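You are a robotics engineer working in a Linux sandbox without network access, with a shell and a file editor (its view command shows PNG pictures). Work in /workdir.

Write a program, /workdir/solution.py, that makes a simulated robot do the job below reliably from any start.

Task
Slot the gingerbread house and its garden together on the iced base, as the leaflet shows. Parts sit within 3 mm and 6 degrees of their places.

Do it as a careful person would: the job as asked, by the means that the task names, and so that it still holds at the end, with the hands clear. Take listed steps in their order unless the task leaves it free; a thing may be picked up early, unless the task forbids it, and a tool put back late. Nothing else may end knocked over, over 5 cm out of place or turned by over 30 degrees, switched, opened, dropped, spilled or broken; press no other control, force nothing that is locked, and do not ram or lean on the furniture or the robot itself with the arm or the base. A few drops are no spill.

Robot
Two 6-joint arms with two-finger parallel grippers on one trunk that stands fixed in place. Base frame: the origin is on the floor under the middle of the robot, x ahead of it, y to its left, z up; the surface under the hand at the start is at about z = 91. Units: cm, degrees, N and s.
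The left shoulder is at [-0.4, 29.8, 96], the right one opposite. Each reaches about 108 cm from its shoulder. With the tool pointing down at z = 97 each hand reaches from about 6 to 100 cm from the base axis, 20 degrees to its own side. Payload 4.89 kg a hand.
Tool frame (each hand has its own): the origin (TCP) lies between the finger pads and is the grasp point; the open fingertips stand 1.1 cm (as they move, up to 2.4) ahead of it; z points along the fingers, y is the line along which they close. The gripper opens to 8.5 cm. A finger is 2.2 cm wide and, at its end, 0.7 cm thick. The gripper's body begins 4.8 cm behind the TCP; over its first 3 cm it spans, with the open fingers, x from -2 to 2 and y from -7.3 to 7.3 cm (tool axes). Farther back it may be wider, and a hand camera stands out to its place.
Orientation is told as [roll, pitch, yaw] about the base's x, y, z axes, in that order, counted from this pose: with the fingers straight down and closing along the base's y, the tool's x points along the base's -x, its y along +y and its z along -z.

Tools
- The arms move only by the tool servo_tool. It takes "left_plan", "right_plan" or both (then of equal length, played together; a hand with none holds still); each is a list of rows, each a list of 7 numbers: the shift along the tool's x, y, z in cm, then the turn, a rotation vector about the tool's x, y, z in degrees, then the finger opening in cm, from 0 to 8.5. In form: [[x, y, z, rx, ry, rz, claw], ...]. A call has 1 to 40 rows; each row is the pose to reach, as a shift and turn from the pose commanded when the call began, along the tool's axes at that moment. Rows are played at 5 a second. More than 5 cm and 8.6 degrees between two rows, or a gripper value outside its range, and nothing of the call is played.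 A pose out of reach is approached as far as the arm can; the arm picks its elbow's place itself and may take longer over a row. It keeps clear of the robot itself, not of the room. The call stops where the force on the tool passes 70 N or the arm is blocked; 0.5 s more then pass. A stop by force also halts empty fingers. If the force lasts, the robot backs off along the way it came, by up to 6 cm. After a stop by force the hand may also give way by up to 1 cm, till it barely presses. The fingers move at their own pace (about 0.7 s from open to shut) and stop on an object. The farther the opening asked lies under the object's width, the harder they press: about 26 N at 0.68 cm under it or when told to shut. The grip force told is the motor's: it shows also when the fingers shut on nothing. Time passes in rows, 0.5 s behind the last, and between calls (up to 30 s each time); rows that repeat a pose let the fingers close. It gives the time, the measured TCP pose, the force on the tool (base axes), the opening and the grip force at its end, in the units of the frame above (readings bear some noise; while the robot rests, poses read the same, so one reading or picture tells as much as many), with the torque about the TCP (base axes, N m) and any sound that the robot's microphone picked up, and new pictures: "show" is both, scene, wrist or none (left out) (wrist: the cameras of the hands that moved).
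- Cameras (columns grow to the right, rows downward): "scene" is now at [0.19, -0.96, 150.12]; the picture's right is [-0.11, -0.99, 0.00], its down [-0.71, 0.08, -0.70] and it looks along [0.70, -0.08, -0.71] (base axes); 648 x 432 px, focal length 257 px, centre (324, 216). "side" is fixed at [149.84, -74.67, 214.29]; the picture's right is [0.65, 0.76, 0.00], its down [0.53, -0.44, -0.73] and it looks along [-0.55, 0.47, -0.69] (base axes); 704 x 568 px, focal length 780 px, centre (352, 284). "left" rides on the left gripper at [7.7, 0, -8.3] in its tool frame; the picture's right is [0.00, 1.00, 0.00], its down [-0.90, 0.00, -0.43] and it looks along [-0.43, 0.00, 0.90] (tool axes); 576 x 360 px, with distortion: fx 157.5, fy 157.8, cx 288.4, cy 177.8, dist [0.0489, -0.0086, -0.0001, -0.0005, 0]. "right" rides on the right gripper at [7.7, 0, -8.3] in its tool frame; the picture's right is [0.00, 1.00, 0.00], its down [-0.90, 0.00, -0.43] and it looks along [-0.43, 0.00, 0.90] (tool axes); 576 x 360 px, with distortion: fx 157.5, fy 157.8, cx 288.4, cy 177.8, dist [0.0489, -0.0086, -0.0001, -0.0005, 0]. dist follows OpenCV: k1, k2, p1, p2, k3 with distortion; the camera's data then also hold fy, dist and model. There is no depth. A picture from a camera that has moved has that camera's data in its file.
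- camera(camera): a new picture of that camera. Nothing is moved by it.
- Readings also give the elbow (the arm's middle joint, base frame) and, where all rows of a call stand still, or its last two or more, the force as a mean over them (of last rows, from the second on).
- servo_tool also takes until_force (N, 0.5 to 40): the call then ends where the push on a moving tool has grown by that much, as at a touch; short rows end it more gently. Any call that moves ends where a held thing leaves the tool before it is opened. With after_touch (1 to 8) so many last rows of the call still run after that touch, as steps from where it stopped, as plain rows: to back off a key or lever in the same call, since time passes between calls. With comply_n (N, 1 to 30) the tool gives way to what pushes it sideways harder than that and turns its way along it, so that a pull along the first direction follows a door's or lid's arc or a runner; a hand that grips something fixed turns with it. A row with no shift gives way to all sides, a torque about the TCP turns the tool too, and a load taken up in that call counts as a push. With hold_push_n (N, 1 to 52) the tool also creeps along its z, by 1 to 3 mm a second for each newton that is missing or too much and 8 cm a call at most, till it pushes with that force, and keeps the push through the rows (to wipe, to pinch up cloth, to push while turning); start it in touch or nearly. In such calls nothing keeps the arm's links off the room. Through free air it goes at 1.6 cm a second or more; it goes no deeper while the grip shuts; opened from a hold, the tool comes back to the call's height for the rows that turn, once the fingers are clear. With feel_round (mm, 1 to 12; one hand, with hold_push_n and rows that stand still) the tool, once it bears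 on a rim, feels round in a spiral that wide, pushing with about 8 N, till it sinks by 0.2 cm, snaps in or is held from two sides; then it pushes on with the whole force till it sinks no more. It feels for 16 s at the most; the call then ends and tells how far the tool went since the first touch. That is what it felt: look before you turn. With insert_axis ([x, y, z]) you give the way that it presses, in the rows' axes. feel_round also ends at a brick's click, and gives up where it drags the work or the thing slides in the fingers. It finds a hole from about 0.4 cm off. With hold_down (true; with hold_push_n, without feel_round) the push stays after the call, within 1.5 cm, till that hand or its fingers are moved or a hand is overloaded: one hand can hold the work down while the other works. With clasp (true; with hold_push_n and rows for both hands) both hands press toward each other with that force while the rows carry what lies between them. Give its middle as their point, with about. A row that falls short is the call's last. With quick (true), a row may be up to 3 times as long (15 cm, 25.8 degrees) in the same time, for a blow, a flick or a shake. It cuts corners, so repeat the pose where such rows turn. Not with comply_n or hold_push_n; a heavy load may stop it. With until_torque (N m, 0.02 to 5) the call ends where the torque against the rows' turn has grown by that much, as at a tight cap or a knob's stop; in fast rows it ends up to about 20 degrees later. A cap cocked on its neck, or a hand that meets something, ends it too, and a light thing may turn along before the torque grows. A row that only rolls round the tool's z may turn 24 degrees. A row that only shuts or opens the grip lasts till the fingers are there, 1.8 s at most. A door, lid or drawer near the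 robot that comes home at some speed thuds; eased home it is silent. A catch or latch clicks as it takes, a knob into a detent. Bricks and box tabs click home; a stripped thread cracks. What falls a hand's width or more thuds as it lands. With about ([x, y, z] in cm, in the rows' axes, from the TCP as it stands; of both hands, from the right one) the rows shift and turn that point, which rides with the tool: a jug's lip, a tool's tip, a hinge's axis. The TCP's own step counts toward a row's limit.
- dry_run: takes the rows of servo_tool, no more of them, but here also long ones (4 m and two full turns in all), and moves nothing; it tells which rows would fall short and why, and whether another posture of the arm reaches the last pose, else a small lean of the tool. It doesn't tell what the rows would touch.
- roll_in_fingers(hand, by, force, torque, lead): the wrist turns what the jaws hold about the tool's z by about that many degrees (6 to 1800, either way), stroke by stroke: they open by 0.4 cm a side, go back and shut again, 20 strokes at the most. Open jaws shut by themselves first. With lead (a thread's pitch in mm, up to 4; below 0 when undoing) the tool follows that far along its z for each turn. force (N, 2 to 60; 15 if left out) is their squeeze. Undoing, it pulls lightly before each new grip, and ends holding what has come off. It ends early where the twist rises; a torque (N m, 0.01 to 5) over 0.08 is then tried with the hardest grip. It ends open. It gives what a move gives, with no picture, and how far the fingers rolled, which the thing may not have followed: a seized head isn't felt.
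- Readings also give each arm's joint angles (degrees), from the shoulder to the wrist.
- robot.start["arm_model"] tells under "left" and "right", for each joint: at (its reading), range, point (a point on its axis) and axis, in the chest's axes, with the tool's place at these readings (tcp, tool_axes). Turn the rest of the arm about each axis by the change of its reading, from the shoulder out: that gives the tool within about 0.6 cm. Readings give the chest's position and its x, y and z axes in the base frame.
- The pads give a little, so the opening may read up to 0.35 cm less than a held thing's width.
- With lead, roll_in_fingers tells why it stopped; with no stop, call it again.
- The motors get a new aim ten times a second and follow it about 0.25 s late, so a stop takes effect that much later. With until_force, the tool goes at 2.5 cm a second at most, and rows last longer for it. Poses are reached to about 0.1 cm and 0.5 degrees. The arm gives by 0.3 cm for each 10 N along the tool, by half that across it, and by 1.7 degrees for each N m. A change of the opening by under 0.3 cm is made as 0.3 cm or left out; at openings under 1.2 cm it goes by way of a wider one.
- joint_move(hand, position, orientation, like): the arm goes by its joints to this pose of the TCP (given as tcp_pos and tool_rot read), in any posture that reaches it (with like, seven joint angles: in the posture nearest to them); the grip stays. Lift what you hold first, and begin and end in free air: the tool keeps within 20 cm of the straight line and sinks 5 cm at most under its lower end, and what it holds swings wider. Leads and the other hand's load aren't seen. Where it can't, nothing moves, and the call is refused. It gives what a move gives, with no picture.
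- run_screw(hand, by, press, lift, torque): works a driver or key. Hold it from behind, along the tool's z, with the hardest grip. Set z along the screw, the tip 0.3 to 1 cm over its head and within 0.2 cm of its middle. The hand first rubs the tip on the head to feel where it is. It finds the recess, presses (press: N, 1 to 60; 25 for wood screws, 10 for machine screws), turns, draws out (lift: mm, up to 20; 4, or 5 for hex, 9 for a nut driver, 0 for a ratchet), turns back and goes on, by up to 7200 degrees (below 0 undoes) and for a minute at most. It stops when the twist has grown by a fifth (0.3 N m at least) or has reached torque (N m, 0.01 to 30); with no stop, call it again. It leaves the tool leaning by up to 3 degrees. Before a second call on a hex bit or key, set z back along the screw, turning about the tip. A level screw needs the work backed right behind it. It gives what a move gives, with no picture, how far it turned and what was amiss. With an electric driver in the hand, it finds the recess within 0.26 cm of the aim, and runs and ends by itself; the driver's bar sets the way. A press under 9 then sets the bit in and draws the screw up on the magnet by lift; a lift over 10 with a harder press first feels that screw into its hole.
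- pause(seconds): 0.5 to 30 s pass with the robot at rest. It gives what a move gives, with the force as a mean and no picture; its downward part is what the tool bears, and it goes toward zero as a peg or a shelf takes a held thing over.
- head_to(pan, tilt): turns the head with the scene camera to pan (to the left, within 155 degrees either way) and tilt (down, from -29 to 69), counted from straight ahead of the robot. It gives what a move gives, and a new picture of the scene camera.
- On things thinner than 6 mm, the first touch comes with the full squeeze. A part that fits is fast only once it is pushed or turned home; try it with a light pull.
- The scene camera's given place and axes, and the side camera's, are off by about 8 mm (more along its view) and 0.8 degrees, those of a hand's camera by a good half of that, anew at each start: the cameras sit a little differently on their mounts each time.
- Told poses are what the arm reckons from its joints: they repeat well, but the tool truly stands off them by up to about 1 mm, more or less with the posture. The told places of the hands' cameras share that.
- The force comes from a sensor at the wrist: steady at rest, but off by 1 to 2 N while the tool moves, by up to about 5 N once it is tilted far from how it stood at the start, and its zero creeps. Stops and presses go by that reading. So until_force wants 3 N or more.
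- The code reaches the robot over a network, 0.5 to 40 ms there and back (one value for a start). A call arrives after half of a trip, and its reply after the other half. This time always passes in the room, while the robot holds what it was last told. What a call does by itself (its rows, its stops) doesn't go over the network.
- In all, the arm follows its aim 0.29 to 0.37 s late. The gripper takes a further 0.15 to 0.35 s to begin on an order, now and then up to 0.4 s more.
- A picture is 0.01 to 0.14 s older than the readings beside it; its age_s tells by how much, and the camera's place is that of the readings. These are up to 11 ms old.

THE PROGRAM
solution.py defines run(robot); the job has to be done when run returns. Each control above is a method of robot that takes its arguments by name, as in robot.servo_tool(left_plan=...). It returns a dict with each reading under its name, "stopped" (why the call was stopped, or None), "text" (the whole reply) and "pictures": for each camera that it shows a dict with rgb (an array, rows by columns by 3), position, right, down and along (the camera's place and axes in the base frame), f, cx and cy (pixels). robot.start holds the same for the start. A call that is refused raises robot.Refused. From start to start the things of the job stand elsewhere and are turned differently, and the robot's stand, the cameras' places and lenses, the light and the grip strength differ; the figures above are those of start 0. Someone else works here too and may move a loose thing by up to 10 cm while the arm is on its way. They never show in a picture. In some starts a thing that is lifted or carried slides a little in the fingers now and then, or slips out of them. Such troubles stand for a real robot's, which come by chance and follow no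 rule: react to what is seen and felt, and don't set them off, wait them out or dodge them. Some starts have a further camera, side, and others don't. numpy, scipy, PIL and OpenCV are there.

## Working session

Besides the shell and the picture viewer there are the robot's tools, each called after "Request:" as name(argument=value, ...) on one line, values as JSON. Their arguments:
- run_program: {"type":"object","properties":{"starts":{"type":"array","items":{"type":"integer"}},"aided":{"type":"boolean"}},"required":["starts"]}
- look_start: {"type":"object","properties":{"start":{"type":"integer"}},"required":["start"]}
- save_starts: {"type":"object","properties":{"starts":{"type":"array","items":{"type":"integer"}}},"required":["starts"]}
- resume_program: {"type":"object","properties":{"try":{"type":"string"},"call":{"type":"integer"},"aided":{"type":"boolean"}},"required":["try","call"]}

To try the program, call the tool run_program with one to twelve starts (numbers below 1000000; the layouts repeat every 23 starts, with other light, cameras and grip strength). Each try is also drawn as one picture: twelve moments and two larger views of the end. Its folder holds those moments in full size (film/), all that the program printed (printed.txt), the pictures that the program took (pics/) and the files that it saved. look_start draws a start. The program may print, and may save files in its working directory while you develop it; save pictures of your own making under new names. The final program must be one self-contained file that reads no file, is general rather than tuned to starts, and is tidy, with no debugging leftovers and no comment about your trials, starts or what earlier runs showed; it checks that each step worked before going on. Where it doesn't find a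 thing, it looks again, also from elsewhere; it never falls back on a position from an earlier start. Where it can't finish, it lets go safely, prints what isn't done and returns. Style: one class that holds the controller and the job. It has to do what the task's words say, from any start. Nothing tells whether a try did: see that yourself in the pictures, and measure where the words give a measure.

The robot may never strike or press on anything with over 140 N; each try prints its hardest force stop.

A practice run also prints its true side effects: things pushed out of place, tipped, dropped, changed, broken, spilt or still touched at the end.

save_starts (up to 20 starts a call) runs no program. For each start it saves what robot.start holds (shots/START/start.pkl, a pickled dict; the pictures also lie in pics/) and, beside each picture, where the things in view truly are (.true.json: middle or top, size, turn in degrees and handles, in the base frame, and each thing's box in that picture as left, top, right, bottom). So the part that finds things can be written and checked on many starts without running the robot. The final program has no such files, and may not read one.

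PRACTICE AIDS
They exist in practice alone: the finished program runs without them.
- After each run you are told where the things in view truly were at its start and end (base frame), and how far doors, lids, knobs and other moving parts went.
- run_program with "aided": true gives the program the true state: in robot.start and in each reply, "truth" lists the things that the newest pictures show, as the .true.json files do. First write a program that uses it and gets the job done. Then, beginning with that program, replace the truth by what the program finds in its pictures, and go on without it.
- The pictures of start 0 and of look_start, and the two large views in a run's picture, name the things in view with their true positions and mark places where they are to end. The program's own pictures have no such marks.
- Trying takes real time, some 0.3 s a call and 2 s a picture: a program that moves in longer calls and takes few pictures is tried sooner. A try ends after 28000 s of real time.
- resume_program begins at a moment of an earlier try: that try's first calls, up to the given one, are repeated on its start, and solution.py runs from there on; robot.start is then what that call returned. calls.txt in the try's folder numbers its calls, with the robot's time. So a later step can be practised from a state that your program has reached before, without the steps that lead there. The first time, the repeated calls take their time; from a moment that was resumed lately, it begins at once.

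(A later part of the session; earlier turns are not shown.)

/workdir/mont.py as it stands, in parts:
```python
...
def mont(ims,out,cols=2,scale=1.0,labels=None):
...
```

```bash
cd /workdir && cat src/z_debug.py && cat sv.py sw.py t8.py t9.py util.py | head -150; ls runs | tail -20
```

```text
import pickle, time, traceback, copy
np.set_printoptions(suppress=True, precision=2, linewidth=170)
LOG = open('log.txt', 'w'); SNAPS = []; STATE = dict(calls=0, t=0, truth={}, depth=0)
def log(*a): print('%3d %6.1f' % (STATE['calls'], STATE['t']), ' ' * STATE['depth'], *a, file=LOG, flush=True)
class Spy:
    def __init__(self, robot): self.robot = robot; self.start = robot.start; self.Refused = robot.Refused
    def __getattr__(self, k):
        def call(**kw):
            r = getattr(self.robot, k)(**kw); STATE['calls'] += 1; STATE['t'] = r['t']
            for p in (r.get('pictures') or {}).values(): p['call'] = STATE['calls']
            if r.get('truth'): STATE['truth'] = r['truth']
            if r['stopped']: log('STOP', r['stopped'].replace('the force on the tool changed by as much as was asked','touch')[:150])
            return r
        return call
def traced(name, show):
    inner = getattr(GingerbreadBuilder, name)
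    def outer(self, *a, **k):
        before = (dict(self.local), dict(self.parent)); t = time.process_time(); STATE['depth'] += 1
        r = inner(self, *a, **k); STATE['depth'] -= 1
        text = show(self, r, *a, **k)
        if text is not None:
            views = [x for x in a if isinstance(x, list) and x and isinstance(x[0], SimpleNamespace)]
            tag = ''
            if views and name in ('recognise', 'measure_held', 'recognise_base', 'scan'):
                light = [SimpleNamespace(**dict(vars(v), image=None)) for v in views[0]]
                SNAPS.append(dict(what=name, args=[x for x in a if isinstance(x, str)], views=light, before=before, after=(dict(self.local), dict(self.parent)), tints=dict(self.tints), grips=dict(self.grips), truth=STATE['truth']))
                tag = '#%d' % (len(SNAPS) - 1)
            log(name + tag, *[x for x in a if isinstance(x, str)], text, '(%.0fs)' % (time.process_time() - t) if time.process_time() - t > 4 else '')
        return r
    setattr(GingerbreadBuilder, name, outer)
def where(s, n):
    if n not in s.local: return 'unknown'
    p = s.parent[n]
    if p == 'base': return 'off place %s' % min((numbers_of(inv(PLACES[n]) @ s.local[n] @ inv(t)) for _, t in s.seats(n)), key=lambda x: norm(x[3:]))
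    if p == 'board': return 'off rack %s' % numbers_of(inv(pose(RACKED[n])) @ s.local[n])
    T = s.pose_of(n); return 'mid %s yaw %.1f tilt %.1f' % (s.middle_of(n), yaw_of(T), angle(T[:3, 2], UP))
def shares(s, names, views): return [round(float(s.match(names, [v])), 2) for v in views]
traced('scan', lambda s, r, n, *a: '%.2f %s' % (r, where(s, n)))
traced('find_stick', lambda s, r, n, *a: '%.3f %s' % (r, where(s, n)))
traced('calibrate', lambda s, r, h: '%s %s' % (r, where(s, 'base')))
traced('locate_board', lambda s, r: '%s %s' % (r, numbers_of(s.pose_of('board'))))
traced('recognise_base', lambda s, r, v: '%s %s %s' % (r, where(s, 'base'), shares(s, ['base'], v)))
traced('recognise', lambda s, r, n, v: '%s %s %s' % (r, where(s, n), shares(s, [n], v)))
HOLD = {}
def picked(s, r, h, n, hold):
    HOLD[n] = hold; return '%s gap %.2f grip %.1f lean %.0f joints %s F %s' % (r, s.gaps[h], s.grips[h], angle(s.tools[h][:3, 2], -UP), s.joints[h].round(), s.forces[h])
traced('pick', picked)
traced('measure_held', lambda s, r, h, n, hold, v, reach: '%s slip %s %s' % (r, numbers_of(s.local[n] @ HOLD[n]), shares(s, [n], v)))
traced('align', lambda s, r, h, n, w: 'foot %s turn %s F %s' % (carry(inv(w) @ s.pose_of(n), (0, 0, HANDLING[kind_of(n)].foot)) - (0, 0, HANDLING[kind_of(n)].foot), numbers_of(inv(w) @ s.pose_of(n))[3:], s.forces[h]))
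traced('lower', lambda s, r, h, n, *a: 'height %.2f F %s grip %.1f' % (r, s.forces[h], s.grips[h]))
traced('set_fingers', lambda s, r, h, o: 'ask %.2f gap %.2f grip %.1f' % (o, s.gaps[h], s.grips[h]) if o not in (2, 1.8, 2.4, 3.6) else None)
traced('let_go', lambda s, r, h, n, *a: where(s, n))
traced('travel', lambda s, r, h, g: None if r else 'FAILED to %s' % g[:3, 3])
traced('look', lambda s, r, h, p, *a, **k: None if r else 'NONE at %s' % np.array(p))
traced('place', lambda s, r, h, n: '%s lean %.0f joints %s' % (r, angle(s.tools[h][:3, 2], -UP), s.joints[h].round()))
traced('set_down', lambda s, r, h, n, o: where(s, n))
traced('assemble', lambda s, r, n: '==== %s' % r)
def run(robot):
    b = GingerbreadBuilder(Spy(robot))
    try: b.build()
    except Exception: log(traceback.format_exc()); print(traceback.format_exc()[-600:])
    pickle.dump(dict(snaps=SNAPS, start=robot.start), open('snaps.pkl', 'wb'))
    print('cpu %.0f' % time.process_time())
from dev import *
run=sys.argv[1]; ims=[]; lab=[]
crop=int(sys.argv[2]); s=max(2,round(600/crop))
for i in sys.argv[3:]:
    b,V,S=snap(run,int(i.rstrip('w'))); n=S['args'][-1] if S['args'] else 'base'
    for v in V:
        ims.append(around(b,v,[n,'base'] if S['what']=='measure_held' else [n],mid(b,n,v),crop,s,wire=i.endswith('w'))); lab.append(f"{i} {n} {v.camera[0]}{v.lens['call']}")
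mont(ims,'pics/a.png',3,1,lab)
from dev import *
run=sys.argv[1]; ims=[]; lab=[]
crop=int(sys.argv[2]); s=max(2,round(600/crop))
for a in sys.argv[3:]:
    i,k,when=a.split(':'); b,V,S=snap(run,int(i),dict(a='after',b='before')[when]); n=S['args'][-1] if S['args'] else 'base'
    v=V[int(k)]; im=around(b,v,[],mid(b,n,v),crop,s)
    c=((project(v.lens,carry(inv(b.pose_of(v.camera,v)),mid(b,n,v)))+.5)*s).astype(int); c=np.clip(c,0,np.array(v.image.shape[1::-1])*s)
    tc=inv(b.pose_of(v.camera,v))@b.pose_of(n,v)
    for p in b.pieces_of(n,v):
        for q in project(v.lens,carry(tc,p.points)): cv2.circle(im,tuple(((q+.5)*s-.5-c+crop*s//2).round().astype(int).tolist()),1,(255,255,0),-1)
    ims.append(im); lab.append(a+' '+n)
mont(ims,'pics/a.png',3,1,lab)
from dev import *
import dev,collections
col=collections.defaultdict(list)
fe=dev.find_edges
def spy(image,pixels,normals,colours,reach):
    pr=sample(image,pixels[:,None]+np.array([-2.5,2.5])[None,:,None]*normals[:,None])
    for p,c in zip(pr,colours):
        for k in (0,1): col[list(COLOURS)[c[k]]].append(p[k])
    return fe(image,pixels,normals,colours,reach)
dev.find_edges=spy
R=collections.defaultdict(list)
for i in range(0,117):
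    b,V,S=snap('015_start12',i)
    if S['what'] in('recognise','measure_held'):
        n=S['args'][-1]; R[kind_of(n),b.parent[n]].append(b.match([n],V))
for k,v in R.items(): print(k,np.round(v,2))
for k,v in col.items(): print(k,len(v),np.percentile(v,[20,50,80],axis=0).round().astype(int).tolist())
from dev import *
b,V,S=snap('017_start3',73); n='lower tree half 1'
def sethand(h,T): b.tools[h]=T; b.joints[h]=joints_for(h,T)
for h in SIDES: sethand(h,arm_at(h,AT_REST)[0]); b.gaps[h]=b.openings[h]=2.0
t=time.time(); hand,hold=next(b.choose(n,[])); print(hand,time.time()-t)
sethand(hand,b.pick_poses(b.pose_of(n),hold)[2]); b.put(n,b.tools[hand]@inv(hold),hand); b.gaps[hand]=.7
load=[carry(b.local[n],p.points[::2]) for p in b.pieces_of(n)]
def who(j):
    names=[*b.local,other(hand)]
    r={x:b.clearance(hand,j,.7,9,ignore=[y for y in names if y!=x],load=load) for x in names}
    r['arm']=b.clearance(hand,j,.7,9,ignore=names,load=load)
    return {k:round(v,2) for k,v in r.items() if v<3 and (k=='arm' or v<r['arm'])}
for c,seat in b.seats_for(hand,n,hold):
    goal=b.place_poses(n,hold,seat)[2]; print(c,joints_for(hand,goal),who(joints_for(hand,goal)))
    for w in WAYS_OUT:
        j=b.withdrawn(hand,goal,*w); print(w,j is not None and who(j))
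t=time.time()
for k in range(100): b.clearance(hand,joints_for(hand,goal),.7,2.5,load=load)
print((time.time()-t)*10,'ms')
t=time.time(); r=b.route(hand,goal); print(len(r),time.time()-t)
import json,glob,pickle,numpy as np
def truth(s):
    d={}
    out=[]
    seen=set()
    for f in sorted(glob.glob(f'/workdir/shots/{s}/pics/*.true.json')):
        for t in json.load(open(f))['things']:
            k=(t['name'],tuple(t['centre']))
            if k not in seen:
                seen.add(k); out.append(t)
    return sorted(out,key=lambda t:t['name'])
def start(s): return pickle.load(open(f'/workdir/shots/{s}/start.pkl','rb'))
import cv2
def load(run): 
    d=glob.glob(f'/workdir/runs/{run}*')[0]
    return {l['name']:l for l in pickle.load(open(d+'/log.pkl','rb'))}
def proj(p,X):
    d=np.atleast_2d(X)-p['position']
    x=d@p['right']/(d@p['along']); y=d@p['down']/(d@p['along'])
    if 'dist' in p:
        k1,k2,p1,p2,k3=p['dist']; r2=x*x+y*y; k=1+k1*r2+k2*r2**2+k3*r2**3
        x,y=x*k+2*p1*x*y+p2*(r2+2*x*x),y*k+p1*(r2+2*y*y)+2*p2*x*y
    return np.stack([p['cx']+p['f']*x,p['cy']+p.get('fy',p['f'])*y],-1)
def ortho(p,O,U,V,ur,vr,s=40,grid=True,gain=1.0):
    u=np.arange(ur[0],ur[1],1/s); v=np.arange(vr[1],vr[0],-1/s)
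    X=np.array(O)+u[None,:,None]*np.array(U)+v[:,None,None]*np.array(V)
    uv=proj(p,X.reshape(-1,3)).reshape(len(v),len(u),2).astype(np.float32)-0.5
    im=cv2.remap(np.ascontiguousarray(p['rgb'][:,:,::-1]),uv[...,0],uv[...,1],cv2.INTER_CUBIC)
    im=np.clip(im*float(gain),0,255).astype(np.uint8)
    if grid:
        o=im.copy()
        for a in range(int(np.ceil(ur[0])),int(ur[1])+1):
            x=int(round((a-ur[0])*s)); cv2.line(o,(x,0),(x,im.shape[0]),(255,255,0),1); cv2.putText(im,str(a),(x+2,12),0,0.4,(0,0,255),1)
        for a in range(int(np.ceil(vr[0])),int(vr[1])+1):
            y=int(round((vr[1]-a)*s)); cv2.line(o,(0,y),(im.shape[1],y),(255,255,0),1); cv2.putText(im,str(a),(2,y-2),0,0.4,(0,0,255),1)
        im=cv2.addWeighted(im,0.75,o,0.25,0)
    return im
from scipy.spatial.transform import Rotation as Rot
def fixcam(p,v):
    R=np.stack([p['right'],p['down'],p['along']],1); R2=R@Rot.from_rotvec(v[3:],degrees=True).as_matrix()
    return dict(p,position=p['position']+R@v[:3],right=R2[:,0],down=R2[:,1],along=R2[:,2])
CAL12={'left':np.array([-0.295,0.675,-0.298,0.163,-0.371,0.457]),'right':np.array([0.187,-0.208,-0.51,0.247,-0.01,-0.301])}
010_start19
010_start2
010_start20
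010_start22
010_start3
010_start7
010_start8
011_start12
012_start12
013_start12
014_start12
015_start12
016_start12
017_start12
017_start3
018_start12
019_start14
019_start20
019_start3
019_start8
```

```bash
cd /workdir && ./lg 019_start14 | tail -50; echo ------; ./lg 019_start20 | tail -60
```

```text
1025 travel left FAILED to [29.86 7.6 111.86] 
1025 travel left FAILED to [28.61 9.94 109.72] 
1025 travel left FAILED to [30.02 5.53 111.17] 
1025 travel left FAILED to [28.69 11.8 119.43] 
1028 measure_held#166 right pointed tree half 2 True slip [0.02 0. -0.21 -0. 0.35 0. ] [0.47, 0.37, 0.62] (6s)
1031 measure_held#168 right pointed tree half 2 True slip [-0.03 0. -0.01 -0. 1.57 0. ] [0.4, 0.52] 
1033 align right pointed tree half 2 foot [-0.04 0.03 -0.04] turn [0.32 0.21 -0.01] F [-0.75 0.27 0.18] 
1037 lower right pointed tree half 2 height 3.60 F [-0.34 0.38 1.28] grip 36.4 
1043 measure_held#170 right pointed tree half 2 True slip [-0.06 0. -0.05 -0. 1.63 0. ] [0.39, 0.61] 
1049 align right pointed tree half 2 foot [0.05 -0.03 -0.02] turn [0.3 -0.01 -0.1 ] F [-0.71 0.23 0.62] 
1053 lower right pointed tree half 2 height 3.61 F [-0.81 0.15 1.74] grip 35.9 
1059 measure_held#172 right pointed tree half 2 True slip [-0.09 0. -0.01 -0. 2.27 0. ] [0.39, 0.52] 
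1065 align right pointed tree half 2 foot [0.12 -0.03 -0.08] turn [0.36 -0.8 -0.07] F [-0.66 -0.04 0.66] 
1069 lower right pointed tree half 2 height 3.62 F [-0.36 0.01 1.84] grip 35.8 
1075 measure_held#174 right pointed tree half 2 True slip [-0.07 0. -0.01 -0. 2.17 0. ] [0.4, 0.52] 
1077 align right pointed tree half 2 foot [-0.05 0.01 -0.03] turn [-0.22 0.13 -0.11] F [-0.86 0.11 0.39] 
1081 lower right pointed tree half 2 height 3.65 F [-0.33 0.08 1.75] grip 35.7 
1087 measure_held#176 right pointed tree half 2 True slip [-0.08 0. 0.03 -0. 1.9 0. ] [0.3, 0.7] 
1092 align right pointed tree half 2 foot [0.03 0.02 -0.02] turn [0.48 -0.13 -0.05] F [-0.6 0. 0.86] 
1096 lower right pointed tree half 2 height 3.57 F [-0.64 0.11 1.77] grip 35.5 
1102 measure_held#178 right pointed tree half 2 True slip [-0.07 0. -0.02 -0. 2.26 0. ] [0.37, 0.57] 
1104 align right pointed tree half 2 foot [0.03 0.04 0.03] turn [0.18 0.16 -0.13] F [-0.35 0.01 0.45] 
1108 lower right pointed tree half 2 height 3.59 F [-0.48 0.17 1.63] grip 35.2 
1114 measure_held#180 right pointed tree half 2 True slip [-0.12 0. 0.07 0. 1.32 -0. ] [0.24, 0.79] 
1115 align right pointed tree half 2 foot [0.02 -0.01 0.01] turn [0.47 -0.02 -0.04] F [-0.79 -0.14 0.47] 
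1119 lower right pointed tree half 2 height 3.52 F [-0.46 -0.16 0.71] grip 36.0 
1122 place right pointed tree half 2 False lean 2 joints [44. 17. 74. 92. 91. 15.] (31s)
1124 align right pointed tree half 2 foot [0.05 -0.04 -0.06] turn [-0.13 -0.01 -0.15] F [-1. 0.5 0.9] 
1126 lower right pointed tree half 2 height 0.92 F [0.1 0. 1.6] grip 35.1 
1128 align right pointed tree half 2 foot [0.02 0.02 -0.01] turn [0.47 -0.01 -0.17] F [-0.54 -0.08 0.27] 
1130 lower right pointed tree half 2 height 0.91 F [-0.5 0.1 1.7] grip 35.2 
1132 align right pointed tree half 2 foot [0.02 0.04 -0.01] turn [0.47 0.29 -0.17] F [-0.6 0.42 0.25] 
1135 lower right pointed tree half 2 height 0.91 F [-0.67 0.2 0.75] grip 35.6 
1139 align right pointed tree half 2 foot [0. -0.02 -0.03] turn [-0.53 -0.21 -0.15] F [-0.57 -0.11 0.87] 
1141 lower right pointed tree half 2 height 0.95 F [-0.6 0.3 1.9] grip 35.6 
1145 align right pointed tree half 2 foot [-0.03 -0.01 0.01] turn [-0.53 -0.21 -0.15] F [-0.9 0.31 0.4 ] 
1147 lower right pointed tree half 2 height 0.94 F [-0.4 -0.1 1.8] grip 35.5 
1149 align right pointed tree half 2 foot [-0.01 0. 0. ] turn [-0.53 -0.21 -0.15] F [-0.87 0.31 0.39] 
1151 lower right pointed tree half 2 height 0.92 F [-1.1 0.4 1.6] grip 35.1 
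1153 align right pointed tree half 2 foot [-0.01 0. 0. ] turn [-0.53 -0.21 -0.15] F [-0.58 0.04 0.56] 
1155 lower right pointed tree half 2 height 0.94 F [-0.8 -0.3 1.7] grip 35.1 
1157 let_go right pointed tree half 2 board off rack [-0.23 -0.02 0.89 -0.5 -0.35 -0.17] 
1157 set_down right pointed tree half 2 off rack [-0.23 -0.02 0.89 -0.5 -0.35 -0.17] 
1163 recognise#181 pointed tree half 2 False off rack [-0.08 -0.01 0.9 -0.53 -0.26 -0.2 ] [0.09, 0.12, 0.16] 
1174 locate_board True [69.03 26.34 92.2 -0.01 -0.01 -91.57] 
1180 recognise#183 pointed tree half 2 False off rack [0.01 -0.03 0.9 -0.37 -0.18 -0.17] [0.16, 0.11, 0.23] 
1190 locate_board True [69.13 26.34 92.2 0. -0. -91.65] 
1197 recognise#185 pointed tree half 2 False off rack [0.01 -0.02 0.91 -0.14 -0.11 -0.18] [0.15, 0.14, 0.12] 
1222 recognise#188 pointed tree half 2 True mid [72.57 -34.34 97.36] yaw 87.7 tilt 15.2 [0.82, 0.75, 0.7] 
1224 assemble pointed tree half 2 ==== False (188s)
------
895 lower right pointed tree half 2 height 3.39 F [1.3 -0.43 2.66] grip 6.4 
901 measure_held#149 right pointed tree half 2 True slip [-0.07 0. -0.03 0.03 0.52 -0.03] [0.68, 0.48] 
902 align right pointed tree half 2 foot [0.02 0.01 -0.02] turn [0.48 -0.58 -0.37] F [1.83 -0.15 0.67] 
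906 lower right pointed tree half 2 height 3.44 F [1.93 0.09 2.15] grip 6.5 
912 measure_held#151 right pointed tree half 2 True slip [-0.11 0. -0.02 -0.02 0.8 0.01] [0.67, 0.52] 
918 align right pointed tree half 2 foot [0.01 0.03 0.02] turn [0.71 0.23 -0.56] F [1.48 -0.06 0.1 ] 
922 lower right pointed tree half 2 height 3.46 F [1.83 0.26 1.38] grip 6.8 
928 measure_held#153 right pointed tree half 2 True slip [-0.11 0. -0.06 -0.06 0.77 0.04] [0.68, 0.57] 
934 align right pointed tree half 2 foot [-0.04 0. 0.02] turn [0.07 0.19 0.03] F [1.58 -0.19 0.68] 
938 lower right pointed tree half 2 height 3.51 F [1.5 0.91 2.16] grip 7.0 
944 measure_held#155 right pointed tree half 2 True slip [-0.08 -0. 0.03 -0.03 0.73 0.02] [0.71, 0.52] 
950 align right pointed tree half 2 foot [0.09 -0.01 -0. ] turn [-0.4 -0.23 0.17] F [1.99 -0.37 0.29] 
953 lower right pointed tree half 2 height 3.40 F [1.7 -0.4 1.6] grip 6.2 
959 measure_held#157 right pointed tree half 2 True slip [-0.07 0. -0.01 0.03 0.83 -0.03] [0.62, 0.56] 
961 align right pointed tree half 2 foot [0.01 0.01 0.06] turn [0.15 0.26 0.07] F [1.84 0.4 0.09] 
966 lower right pointed tree half 2 height 3.44 F [2.61 0.11 2.29] grip 6.7 
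972 measure_held#159 right pointed tree half 2 True slip [-0.08 -0. -0.01 0.03 1.23 -0.03] [0.7, 0.64] 
978 align right pointed tree half 2 foot [0.02 -0.01 -0.12] turn [0.08 -0.17 0.06] F [1.88 0.14 -0.43] 
984 lower right pointed tree half 2 height 3.46 F [2.38 0.7 1.64] grip 7.2 
987 place right pointed tree half 2 False lean 24 joints [31. 22. 73. 114. 76. -43.] (28s)
990 align right pointed tree half 2 foot [0. -0.02 -0.02] turn [0.05 -0.08 0.08] F [1.55 0.16 0.41] 
992 lower right pointed tree half 2 height -0.06 F [2. -0.2 1.2] grip 6.5 
994 let_go right pointed tree half 2 board off rack [0.14 -0.06 -0.03 0.24 -0.11 -0.18] 
994 set_down right pointed tree half 2 off rack [0.14 -0.06 -0.03 0.24 -0.11 -0.18] 
1000 recognise#160 pointed tree half 2 True off rack [0.18 -0.01 -0.05 0.11 -0.11 -0.09] [0.68, 0.92, 1.0] 
1007 set_fingers left ask 0.56 gap 0.80 grip 21.0 
1008 pick left pointed tree half 2 True gap 0.76 grip 21.4 lean 30 joints [16. 57. 25. 92. 62. -70.] F [0.25 1.23 -3.68] 
1013 travel right FAILED to [43.64 11.91 103.51] 
1013 travel right FAILED to [43.93 9.77 102.73] 
1016 measure_held#162 left pointed tree half 2 True slip [0.15 0. 0.02 -0.04 -4.84 0.04] [0.52, 0.66, 0.97] (6s)
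1019 measure_held#164 left pointed tree half 2 True slip [0.19 -0. -0.01 -0.02 -5.01 0.02] [0.58, 0.86] 
1022 align left pointed tree half 2 foot [-0. -0.01 0.01] turn [-0.44 0.21 -0.2 ] F [-1.12 0.52 -2.25] 
1026 lower left pointed tree half 2 height 3.22 F [-0.91 0.89 -0.74] grip 20.6 
1032 measure_held#166 left pointed tree half 2 True slip [0.17 -0. -0.01 -0.01 -4.68 0.01] [0.55, 0.92] 
1038 align left pointed tree half 2 foot [-0.06 -0.06 -0.01] turn [-0.41 0.1 -0.26] F [-0.88 0.5 -2.03] 
1043 lower left pointed tree half 2 height 3.29 F [-1.25 0.97 -0.37] grip 20.4 
1049 measure_held#168 left pointed tree half 2 True slip [0.15 0. 0. -0.03 -4.62 0.03] [0.55, 0.74] 
1051 align left pointed tree half 2 foot [-0.01 -0. -0.05] turn [-0.39 0.05 -0.21] F [-0.85 0.58 -1.93] 
1056 lower left pointed tree half 2 height 3.23 F [-1.2 1.1 -0.17] grip 21.2 
1062 measure_held#170 left pointed tree half 2 True slip [0.19 0. -0.01 -0. -5.1 0. ] [0.54, 0.91] 
1063 align left pointed tree half 2 foot [0.01 -0.01 -0.07] turn [-0.15 0.11 0.03] F [-1.48 0.56 -2.21] 
1068 lower left pointed tree half 2 height 3.25 F [-1.54 0.75 0.05] grip 20.8 
1074 measure_held#172 left pointed tree half 2 True slip [0.18 0. 0.01 -0. -4.84 0.01] [0.6, 0.82] 
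1080 align left pointed tree half 2 foot [0.04 0.03 0.01] turn [0.41 0.05 0.46] F [-1.26 0.55 -1.95] 
1085 lower left pointed tree half 2 height 3.22 F [-1.31 0.31 -0.05] grip 20.7 
1091 measure_held#174 left pointed tree half 2 True slip [0.15 0. 0.01 -0. -4.69 0. ] [0.62, 0.86] 
1097 align left pointed tree half 2 foot [0.04 0.05 0.03] turn [0.02 0.07 -0.03] F [-1.05 0.46 -1.83] 
1101 lower left pointed tree half 2 height 7.03 F [-1.2 0.56 0.15] grip 20.7 
1107 measure_held#176 left pointed tree half 2 True slip [0.14 0. 0.02 -0.01 -4.5 0.01] [0.61, 0.84] 
1113 align left pointed tree half 2 foot [-0.05 0.07 0.02] turn [0.18 0.25 0.01] F [-1.07 0.47 -1.6 ] 
1118 lower left pointed tree half 2 height 3.26 F [-0.95 -0.07 0.24] grip 20.6 
1121 place left pointed tree half 2 False lean 27 joints [27. 16. 76. 89. 117. 104.] (36s)
1130 align left pointed tree half 2 foot [-0.03 -0.1 -0.02] turn [-0.53 -0.06 -0.46] F [0.38 0.71 -3.31] 
1132 lower left pointed tree half 2 height 2.03 F [0.2 0.6 -2.8] grip 20.5 
1139 align left pointed tree half 2 foot [-0.03 -0.01 -0.01] turn [0.1 0.23 -0.45] F [0.77 0.71 -3.41] 
1142 lower left pointed tree half 2 height 0.13 F [0.6 0.5 -3.2] grip 21.0 
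1144 let_go left pointed tree half 2 board off rack [0.02 0.03 0.08 0.21 -0.28 -0.54] 
1144 set_down left pointed tree half 2 off rack [0.02 0.03 0.08 0.21 -0.28 -0.54] 
1151 recognise#177 pointed tree half 2 True off rack [-0.05 0.05 0.05 0.22 -0.18 -0.5 ] [0.62, 0.79, 0.78] 
1152 assemble pointed tree half 2 ==== False (170s)
```

```bash
cd /workdir && ./lg 019_start14 | grep -v "travel\|align" | awk '$1>=480 && $1<=900' | grep -n "tree" | head -70; ls runs/019_start14 runs/019_start14/film
```

```text
1:481 measure_held#93 right pointed tree half 1 True slip [-0.14 0. -0.16 -0.03 1.37 0.01] [0.21, 0.8] 
2:486 lower right pointed tree half 1 height -0.25 F [-0.8 0.42 1.69] grip 8.5 
3:490 let_go right pointed tree half 1 base off place [0.02 -0.05 -0.25 -0.47 0.15 -0.12] 
4:490 place right pointed tree half 1 True lean 1 joints [45. 5. 94. 100. 90. 16.] (17s)
5:499 recognise#95 pointed tree half 1 True off place [0.01 0.01 -0.11 0.06 0.4 -0.35] [0.59, 0.8, 0.86] 
6:499 assemble pointed tree half 1 ==== True (24s)
7:507 recognise#96 pointed tree half 2 True off rack [-0.03 -0. -0.05 -0.01 -0.01 0.01] [0.71, 0.8, 0.87] 
9:513 pick right pointed tree half 2 True gap 0.82 grip 10.1 lean 0 joints [-4. 23. 74. 98. 90. -93.] F [-0.5 0.51 0.48] 
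10:519 measure_held#98 right pointed tree half 2 True slip [-0.02 0. -0.25 -0.03 0.2 0.01] [0.56, 0.38, 0.7] (7s)
11:522 measure_held#100 right pointed tree half 2 True slip [0.04 0. -0.09 -0.01 0.12 0.01] [0.35, 0.8] 
12:532 lower right pointed tree half 2 height 3.72 F [-0.34 0.54 0.6 ] grip 10.5 
13:538 measure_held#102 right pointed tree half 2 True slip [0.01 0. -0.11 -0.04 0.87 0.01] [0.26, 0.83] 
14:547 lower right pointed tree half 2 height 3.82 F [-0.51 0.06 1.26] grip 10.5 
15:553 measure_held#104 right pointed tree half 2 True slip [-0.09 0. -0.14 -0.04 1.76 0.02] [0.16, 0.81] 
16:559 lower right pointed tree half 2 height 3.87 F [-0.07 0.26 1.32] grip 10.4 
17:565 measure_held#106 right pointed tree half 2 True slip [-0.03 0. -0.1 -0.02 1.24 0.01] [0.26, 0.86] 
18:572 lower right pointed tree half 2 height 3.73 F [-0.21 0.19 0.42] grip 10.1 
19:578 measure_held#108 right pointed tree half 2 True slip [-0.02 0. -0.11 -0.03 1.7 0.01] [0.36, 0.79] 
20:588 lower right pointed tree half 2 height 3.77 F [-0.6 0.26 0.54] grip 10.6 
21:594 measure_held#110 right pointed tree half 2 True slip [-0.04 0. -0.16 0.01 1.94 -0. ] [0.38, 0.69] 
22:599 lower right pointed tree half 2 height 3.78 F [-0.33 0.34 0.47] grip 10.5 
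23:605 measure_held#112 right pointed tree half 2 True slip [-0.03 0. -0.13 -0.05 2.1 0.02] [0.19, 0.89] 
24:615 lower right pointed tree half 2 height 3.82 F [-0.38 0.22 0.67] grip 10.3 
25:618 place right pointed tree half 2 False lean 2 joints [43. 17. 73. 92. 91. 14.] (35s)
26:623 lower right pointed tree half 2 height 0.08 F [-0.3 -0.2 1.4] grip 10.3 
27:625 let_go right pointed tree half 2 board off rack [0.02 -0.03 0.03 -0.45 0.08 0.01] 
28:625 set_down right pointed tree half 2 off rack [0.02 -0.03 0.03 -0.45 0.08 0.01] 
29:631 recognise#113 pointed tree half 2 True off rack [-0.02 -0.04 -0.03 -0.29 0.04 0.14] [0.88, 0.87, 0.84] 
31:638 pick right pointed tree half 2 True gap 0.71 grip 29.2 lean 0 joints [-4. 23. 74. 97. 90. -93.] F [-0.12 -0.12 0.15] 
32:644 measure_held#115 right pointed tree half 2 True slip [-0.06 0. -0.09 0.01 0.46 -0. ] [0.43, 0.42, 0.88] (5s)
33:647 measure_held#117 right pointed tree half 2 True slip [-0.02 0. 0.07 -0.01 0.58 0. ] [0.22, 0.74] 
34:657 lower right pointed tree half 2 height 3.77 F [-0.83 0. 1.29] grip 28.7 
35:663 measure_held#119 right pointed tree half 2 True slip [0.01 -0. 0.07 0.01 0.77 -0. ] [0.43, 0.76] 
36:670 lower right pointed tree half 2 height 3.77 F [-0.41 0.36 1.3 ] grip 27.7 
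37:676 measure_held#121 right pointed tree half 2 True slip [0.04 0. 0.03 0. -0.14 -0. ] [0.27, 0.91] 
38:681 lower right pointed tree half 2 height 3.76 F [-0.64 0.22 0.42] grip 27.9 
39:687 measure_held#123 right pointed tree half 2 True slip [0.04 0. 0.06 -0.03 0.35 0.01] [0.3, 0.79] 
40:697 lower right pointed tree half 2 height 3.75 F [-0.99 0.09 1.07] grip 28.2 
41:703 measure_held#125 right pointed tree half 2 True slip [-0.03 0. 0.02 -0.01 0.85 0.01] [0.37, 0.7] 
42:708 lower right pointed tree half 2 height 3.76 F [-0.86 -0.07 1.03] grip 27.8 
43:714 measure_held#127 right pointed tree half 2 True slip [0.01 -0. 0.07 0.02 0.74 -0.01] [0.34, 0.7] 
44:719 lower right pointed tree half 2 height 3.67 F [-0.5 0.28 0.54] grip 28.3 
45:725 measure_held#129 right pointed tree half 2 True slip [0. -0. 0.05 0.02 0.18 -0. ] [0.25, 0.96] 
46:735 lower right pointed tree half 2 height 3.71 F [-0.42 0.07 1.29] grip 28.1 
47:738 place right pointed tree half 2 False lean 0 joints [43. 18. 72. 89. 90. 14.] (30s)
48:743 lower right pointed tree half 2 height 0.01 F [-0.7 0.2 1.4] grip 28.0 
49:745 let_go right pointed tree half 2 board off rack [-0.02 -0.05 -0.03 -0.68 -0.11 0.22] 
50:745 set_down right pointed tree half 2 off rack [-0.02 -0.05 -0.03 -0.68 -0.11 0.22] 
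51:751 recognise#130 pointed tree half 2 True off rack [-0.06 -0.08 -0.08 -0.42 -0.07 0.26] [0.86, 0.79, 0.89] 
53:758 pick right pointed tree half 2 True gap 0.68 grip 32.6 lean 0 joints [-4. 24. 74. 97. 90. -94.] F [-0.88 0.09 -0.12] 
54:764 measure_held#132 right pointed tree half 2 True slip [-0.03 -0. -0.22 0.01 -0.19 -0. ] [0.43, 0.45, 0.83] (5s)
55:767 measure_held#134 right pointed tree half 2 True slip [-0.04 -0. -0.07 0.01 0.36 -0. ] [0.3, 0.81] 
56:774 lower right pointed tree half 2 height 3.73 F [-0.58 0.05 1.67] grip 32.0 
57:780 measure_held#136 right pointed tree half 2 True slip [-0.08 -0. -0.02 0.02 0.82 -0.01] [0.35, 0.75] 
58:790 lower right pointed tree half 2 height 3.68 F [-0.46 0.42 1.54] grip 32.1 
59:796 measure_held#138 right pointed tree half 2 True slip [-0.06 -0. -0.05 0.04 0.81 -0.01] [0.38, 0.75] 
60:804 lower right pointed tree half 2 height 3.72 F [-0.57 0.15 1.81] grip 32.0 
61:810 measure_held#140 right pointed tree half 2 True slip [-0.08 -0. -0.01 0.03 0.57 -0.01] [0.34, 0.83] 
62:820 lower right pointed tree half 2 height 3.64 F [-0.57 0.3 1.55] grip 31.8 
63:826 measure_held#142 right pointed tree half 2 True slip [-0.1 -0. 0.02 -0.02 0.57 0.01] [0.2, 0.83] 
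64:836 lower right pointed tree half 2 height 3.63 F [-0.45 0.32 0.92] grip 32.0 
65:842 measure_held#144 right pointed tree half 2 True slip [-0.14 -0. 0.05 0.02 1.06 -0.01] [0.14, 0.75] 
66:847 lower right pointed tree half 2 height 3.60 F [-0.63 0.59 2.01] grip 31.5 
67:853 measure_held#146 right pointed tree half 2 True slip [-0.12 -0. 0.04 0.01 0.62 -0. ] [0.19, 0.92] 
68:859 lower right pointed tree half 2 height 3.59 F [-0.49 0.49 1.68] grip 31.8 
69:862 place right pointed tree half 2 False lean 1 joints [43. 18. 72. 90. 90. 14.] (32s)
70:867 lower right pointed tree half 2 height 1.01 F [-0.5 0.5 1.5] grip 31.6 
71:871 lower right pointed tree half 2 height -0.02 F [-0.7 0.3 1.6] grip 32.1 
72:873 let_go right pointed tree half 2 board off rack [-0.12 0.04 -0.1 -0.29 0.15 0.22] 
73:873 set_down right pointed tree half 2 off rack [-0.12 0.04 -0.1 -0.29 0.15 0.22] 
runs/019_start14:
calls.txt
film
film.png
log.txt
pics
printed.txt
snaps.pkl
solution.py

runs/019_start14/film:
00_0s.png
01_70s.png
02_192s.png
03_350s.png
04_693s.png
05_961s.png
06_1463s.png
07_1998s.png
08_2472s.png
09_2892s.png
10_3568s.png
11_3948s.png
```

```bash
cd /workdir && ./lg 019_start14 | grep -v "travel" | awk '$1>=380 && $1<=482' | cut -c1-140; python3 sv.py 019_start14 110 98 100 102
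```

```text
384 recognise#75 lower tree half 1 True off rack [-0.01 0.04 -0.07 -0.05 -0.05 0.01] [0.48, 0.83, 0.8] 
391 set_fingers right ask 0.56 gap 0.82 grip 11.5 
392 pick right lower tree half 1 True gap 0.82 grip 11.3 lean 0 joints [4. 21. 79. 100. 90. 96.] F [-0.22 0.56 0.02] 
399 measure_held#77 right lower tree half 1 True slip [0.04 0. -0.1 -0.08 0.45 0.03] [0.19, 0.35, 0.86] 
402 measure_held#79 right lower tree half 1 True slip [0.04 0. -0.11 -0.04 0.39 0.02] [0.56, 0.84] 
406 align right lower tree half 1 foot [0.02 -0.02 0.04] turn [-0.13 0.47 -0.04] F [-0.11 0.29 0.34] 
407 lower right lower tree half 1 height -0.17 F [-0.76 0.49 1.56] grip 11.2 
411 let_go right lower tree half 1 base off place [-0.03 0.02 -0.17 -0.13 0.47 -0.04] 
411 place right lower tree half 1 True lean 0 joints [45. 6. 95. 101. 90. -74.] (7s)
419 recognise#81 lower tree half 1 True off place [0. 0. 0. 0. 0. 0.] [0.75, 0.57, 0.68] 
419 assemble lower tree half 1 ==== True (13s)
426 recognise#82 lower tree half 2 True off rack [-0.01 0.06 -0.06 -0.08 -0.1 0.02] [0.5, 0.83, 0.85] 
431 set_fingers right ask 0.56 gap 0.82 grip 9.8 
432 pick right lower tree half 2 True gap 0.82 grip 10.3 lean 0 joints [-4. 18. 83. 101. 90. 87.] F [-0.44 0.07 0.22] 
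439 measure_held#84 right lower tree half 2 True slip [-0.06 0. -0.11 -0.05 0.08 0.02] [0.28, 0.44, 0.74] (5s)
442 measure_held#86 right lower tree half 2 True slip [-0.05 0. -0.13 -0.04 0.15 0.02] [0.44, 0.92] 
445 align right lower tree half 2 foot [0. -0.01 0.04] turn [0.33 -0.47 -0.08] F [-0.11 0.39 0.28] 
446 lower right lower tree half 2 height -0.05 F [-0.8 0.3 1.1] grip 9.6 
450 let_go right lower tree half 2 base off place [0.07 -0.04 -0.05 0.33 -0.47 -0.08] 
450 place right lower tree half 2 True lean 1 joints [42. 18. 79. 98. 89. -77.] (9s)
458 recognise#88 lower tree half 2 True off place [0.06 -0.09 -0.03 -0.31 -0.12 -0.23] [0.84, 0.76, 0.88] 
458 assemble lower tree half 2 ==== True (14s)
465 recognise#89 pointed tree half 1 True off rack [-0.03 0.04 0. -0.1 0.08 -0.05] [0.55, 0.87, 0.9] 
471 set_fingers right ask 0.56 gap 0.82 grip 8.3 
472 pick right pointed tree half 1 True gap 0.82 grip 8.1 lean 0 joints [4. 27. 69. 96. 90. -84.] F [-0.5 0.39 0.12] 
478 measure_held#91 right pointed tree half 1 True slip [0.03 0.01 -0.05 -0.03 0.56 0.01] [0.6, 0.41, 0.72] (7s)
481 measure_held#93 right pointed tree half 1 True slip [-0.14 0. -0.16 -0.03 1.37 0.01] [0.21, 0.8] 
482 align right pointed tree half 1 foot [-0.02 0.01 -0.04] turn [-0.47 0.15 -0.12] F [-0.32 0.59 0.44] 
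```

View /workdir/pics/a.png

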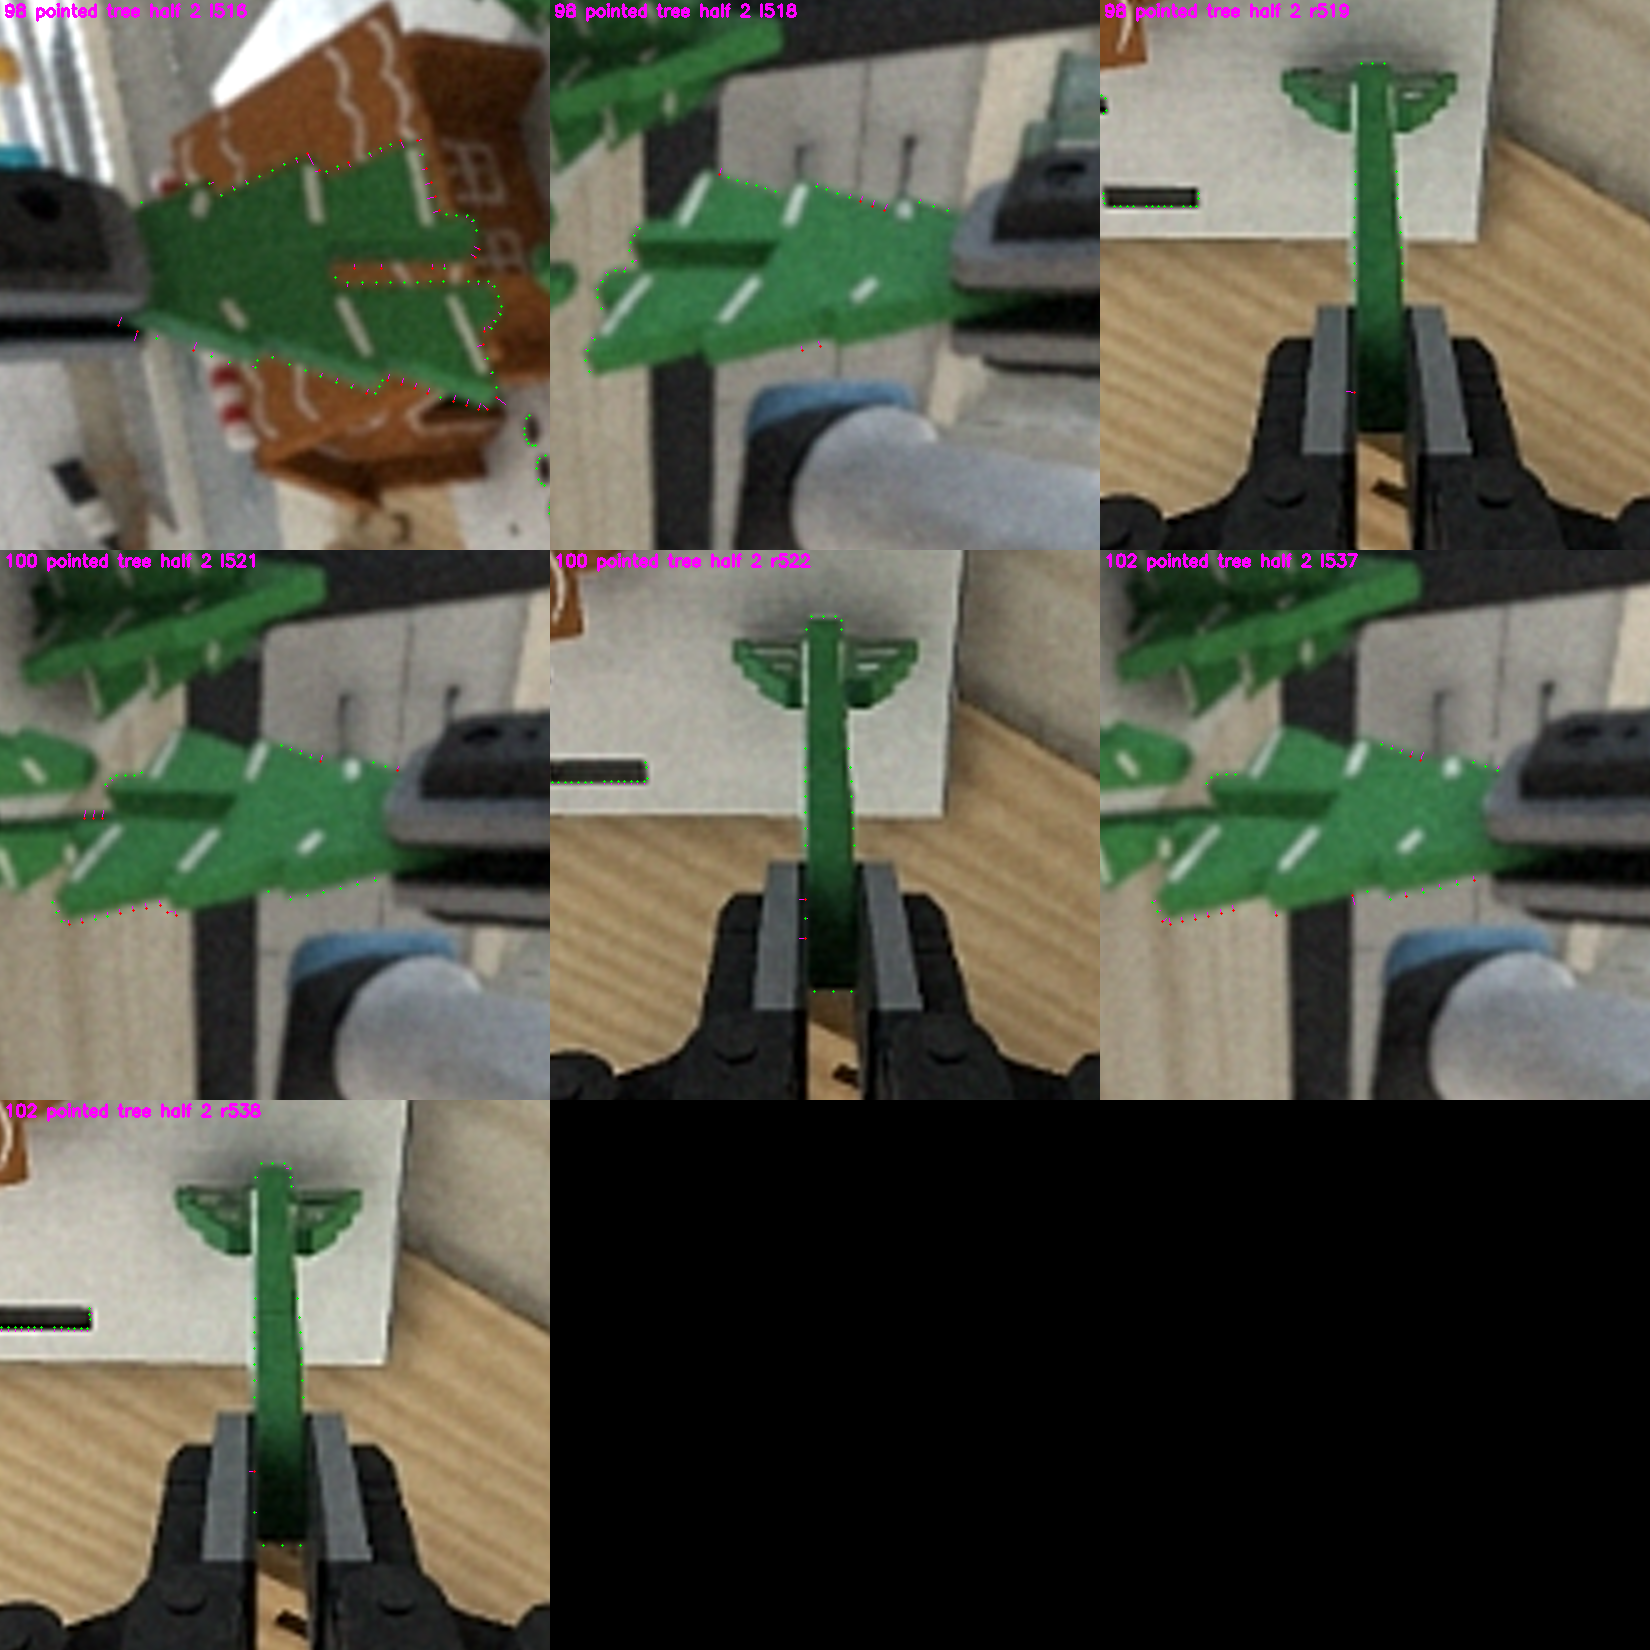

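```bash
cd /workdir && ls runs/019_start14/pics | awk -F_ '$1>=525 && $1<=560' | tr '\n' ' '; tail -5 runs/019_start14/printed.txt; sed -n 528,540p runs/019_start14/calls.txt | cut -c1-220; cat mont.py
```

```text
528_right.json 528_right.png 534_left.json 534_left.png 537_left.json 537_left.png 538_right.json 538_right.png 540_left.json 540_left.png 541_right.json 541_right.png 547_left.json 547_left.png 548_right.json 548_right.png 553_left.json 553_left.png 556_left.json 556_left.png 560_left.json 560_left.png Not done: pointed tree half 2, red lollipop, yellow lollipop, fence 1, fence 2
cpu 359
528 1822.2 s servo_tool
529 1830.8 s servo_tool
530 1836.8 s servo_tool
531 1838.5 s servo_tool
532 1839.7 s servo_tool
533 1840.7 s servo_tool
534 1841.8 s servo_tool
535 1848.6 s servo_tool
536 1849.9 s servo_tool
537 1850.9 s servo_tool
538 1851.9 s servo_tool
539 1856.6 s servo_tool
540 1857.8 s servo_tool
import cv2,numpy as np
def mont(ims,out,cols=2,scale=1.0,labels=None):
    ims=[cv2.resize(i,None,fx=scale,fy=scale,interpolation=cv2.INTER_CUBIC if scale>1 else cv2.INTER_AREA) if scale!=1 else i.copy() for i in ims]
    h=max(i.shape[0] for i in ims); w=max(i.shape[1] for i in ims)
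    rows=(len(ims)+cols-1)//cols
    M=np.zeros((rows*h,cols*w,3),np.uint8)
    for k,i in enumerate(ims):
        if labels: cv2.putText(i,str(labels[k]),(4,16),0,0.55,(255,0,255),2)
        M[k//cols*h:k//cols*h+i.shape[0],k%cols*w:k%cols*w+i.shape[1]]=i
    cv2.imwrite(out,M)
```

```bash
cd /workdir && cat > t10.py <<'E'
from dev import *
ims=[];lab=[]
for f in ('534_left','548_right','553_left','537_left'):
    im=cv2.imread(f'runs/019_start14/pics/{f}.png')
    ims.append(cv2.resize(im[90:270,190:390],None,fx=4,fy=4,interpolation=cv2.INTER_CUBIC)); lab.append(f)
mont(ims,'pics/a.png',2,1,lab)
E
python3 t10.py; ls runs/019_start14/pics | awk -F_ '$1>=515 && $1<=545' | tr '\n' ' '
```

```text
515_left.json 515_left.png 517_left.json 517_left.png 520_right.json 520_right.png 522_right.json 522_right.png 524_right.json 524_right.png 528_right.json 528_right.png 534_left.json 534_left.png 537_left.json 537_left.png 538_right.json 538_right.png 540_left.json 540_left.png 541_right.json 541_right.png 
```

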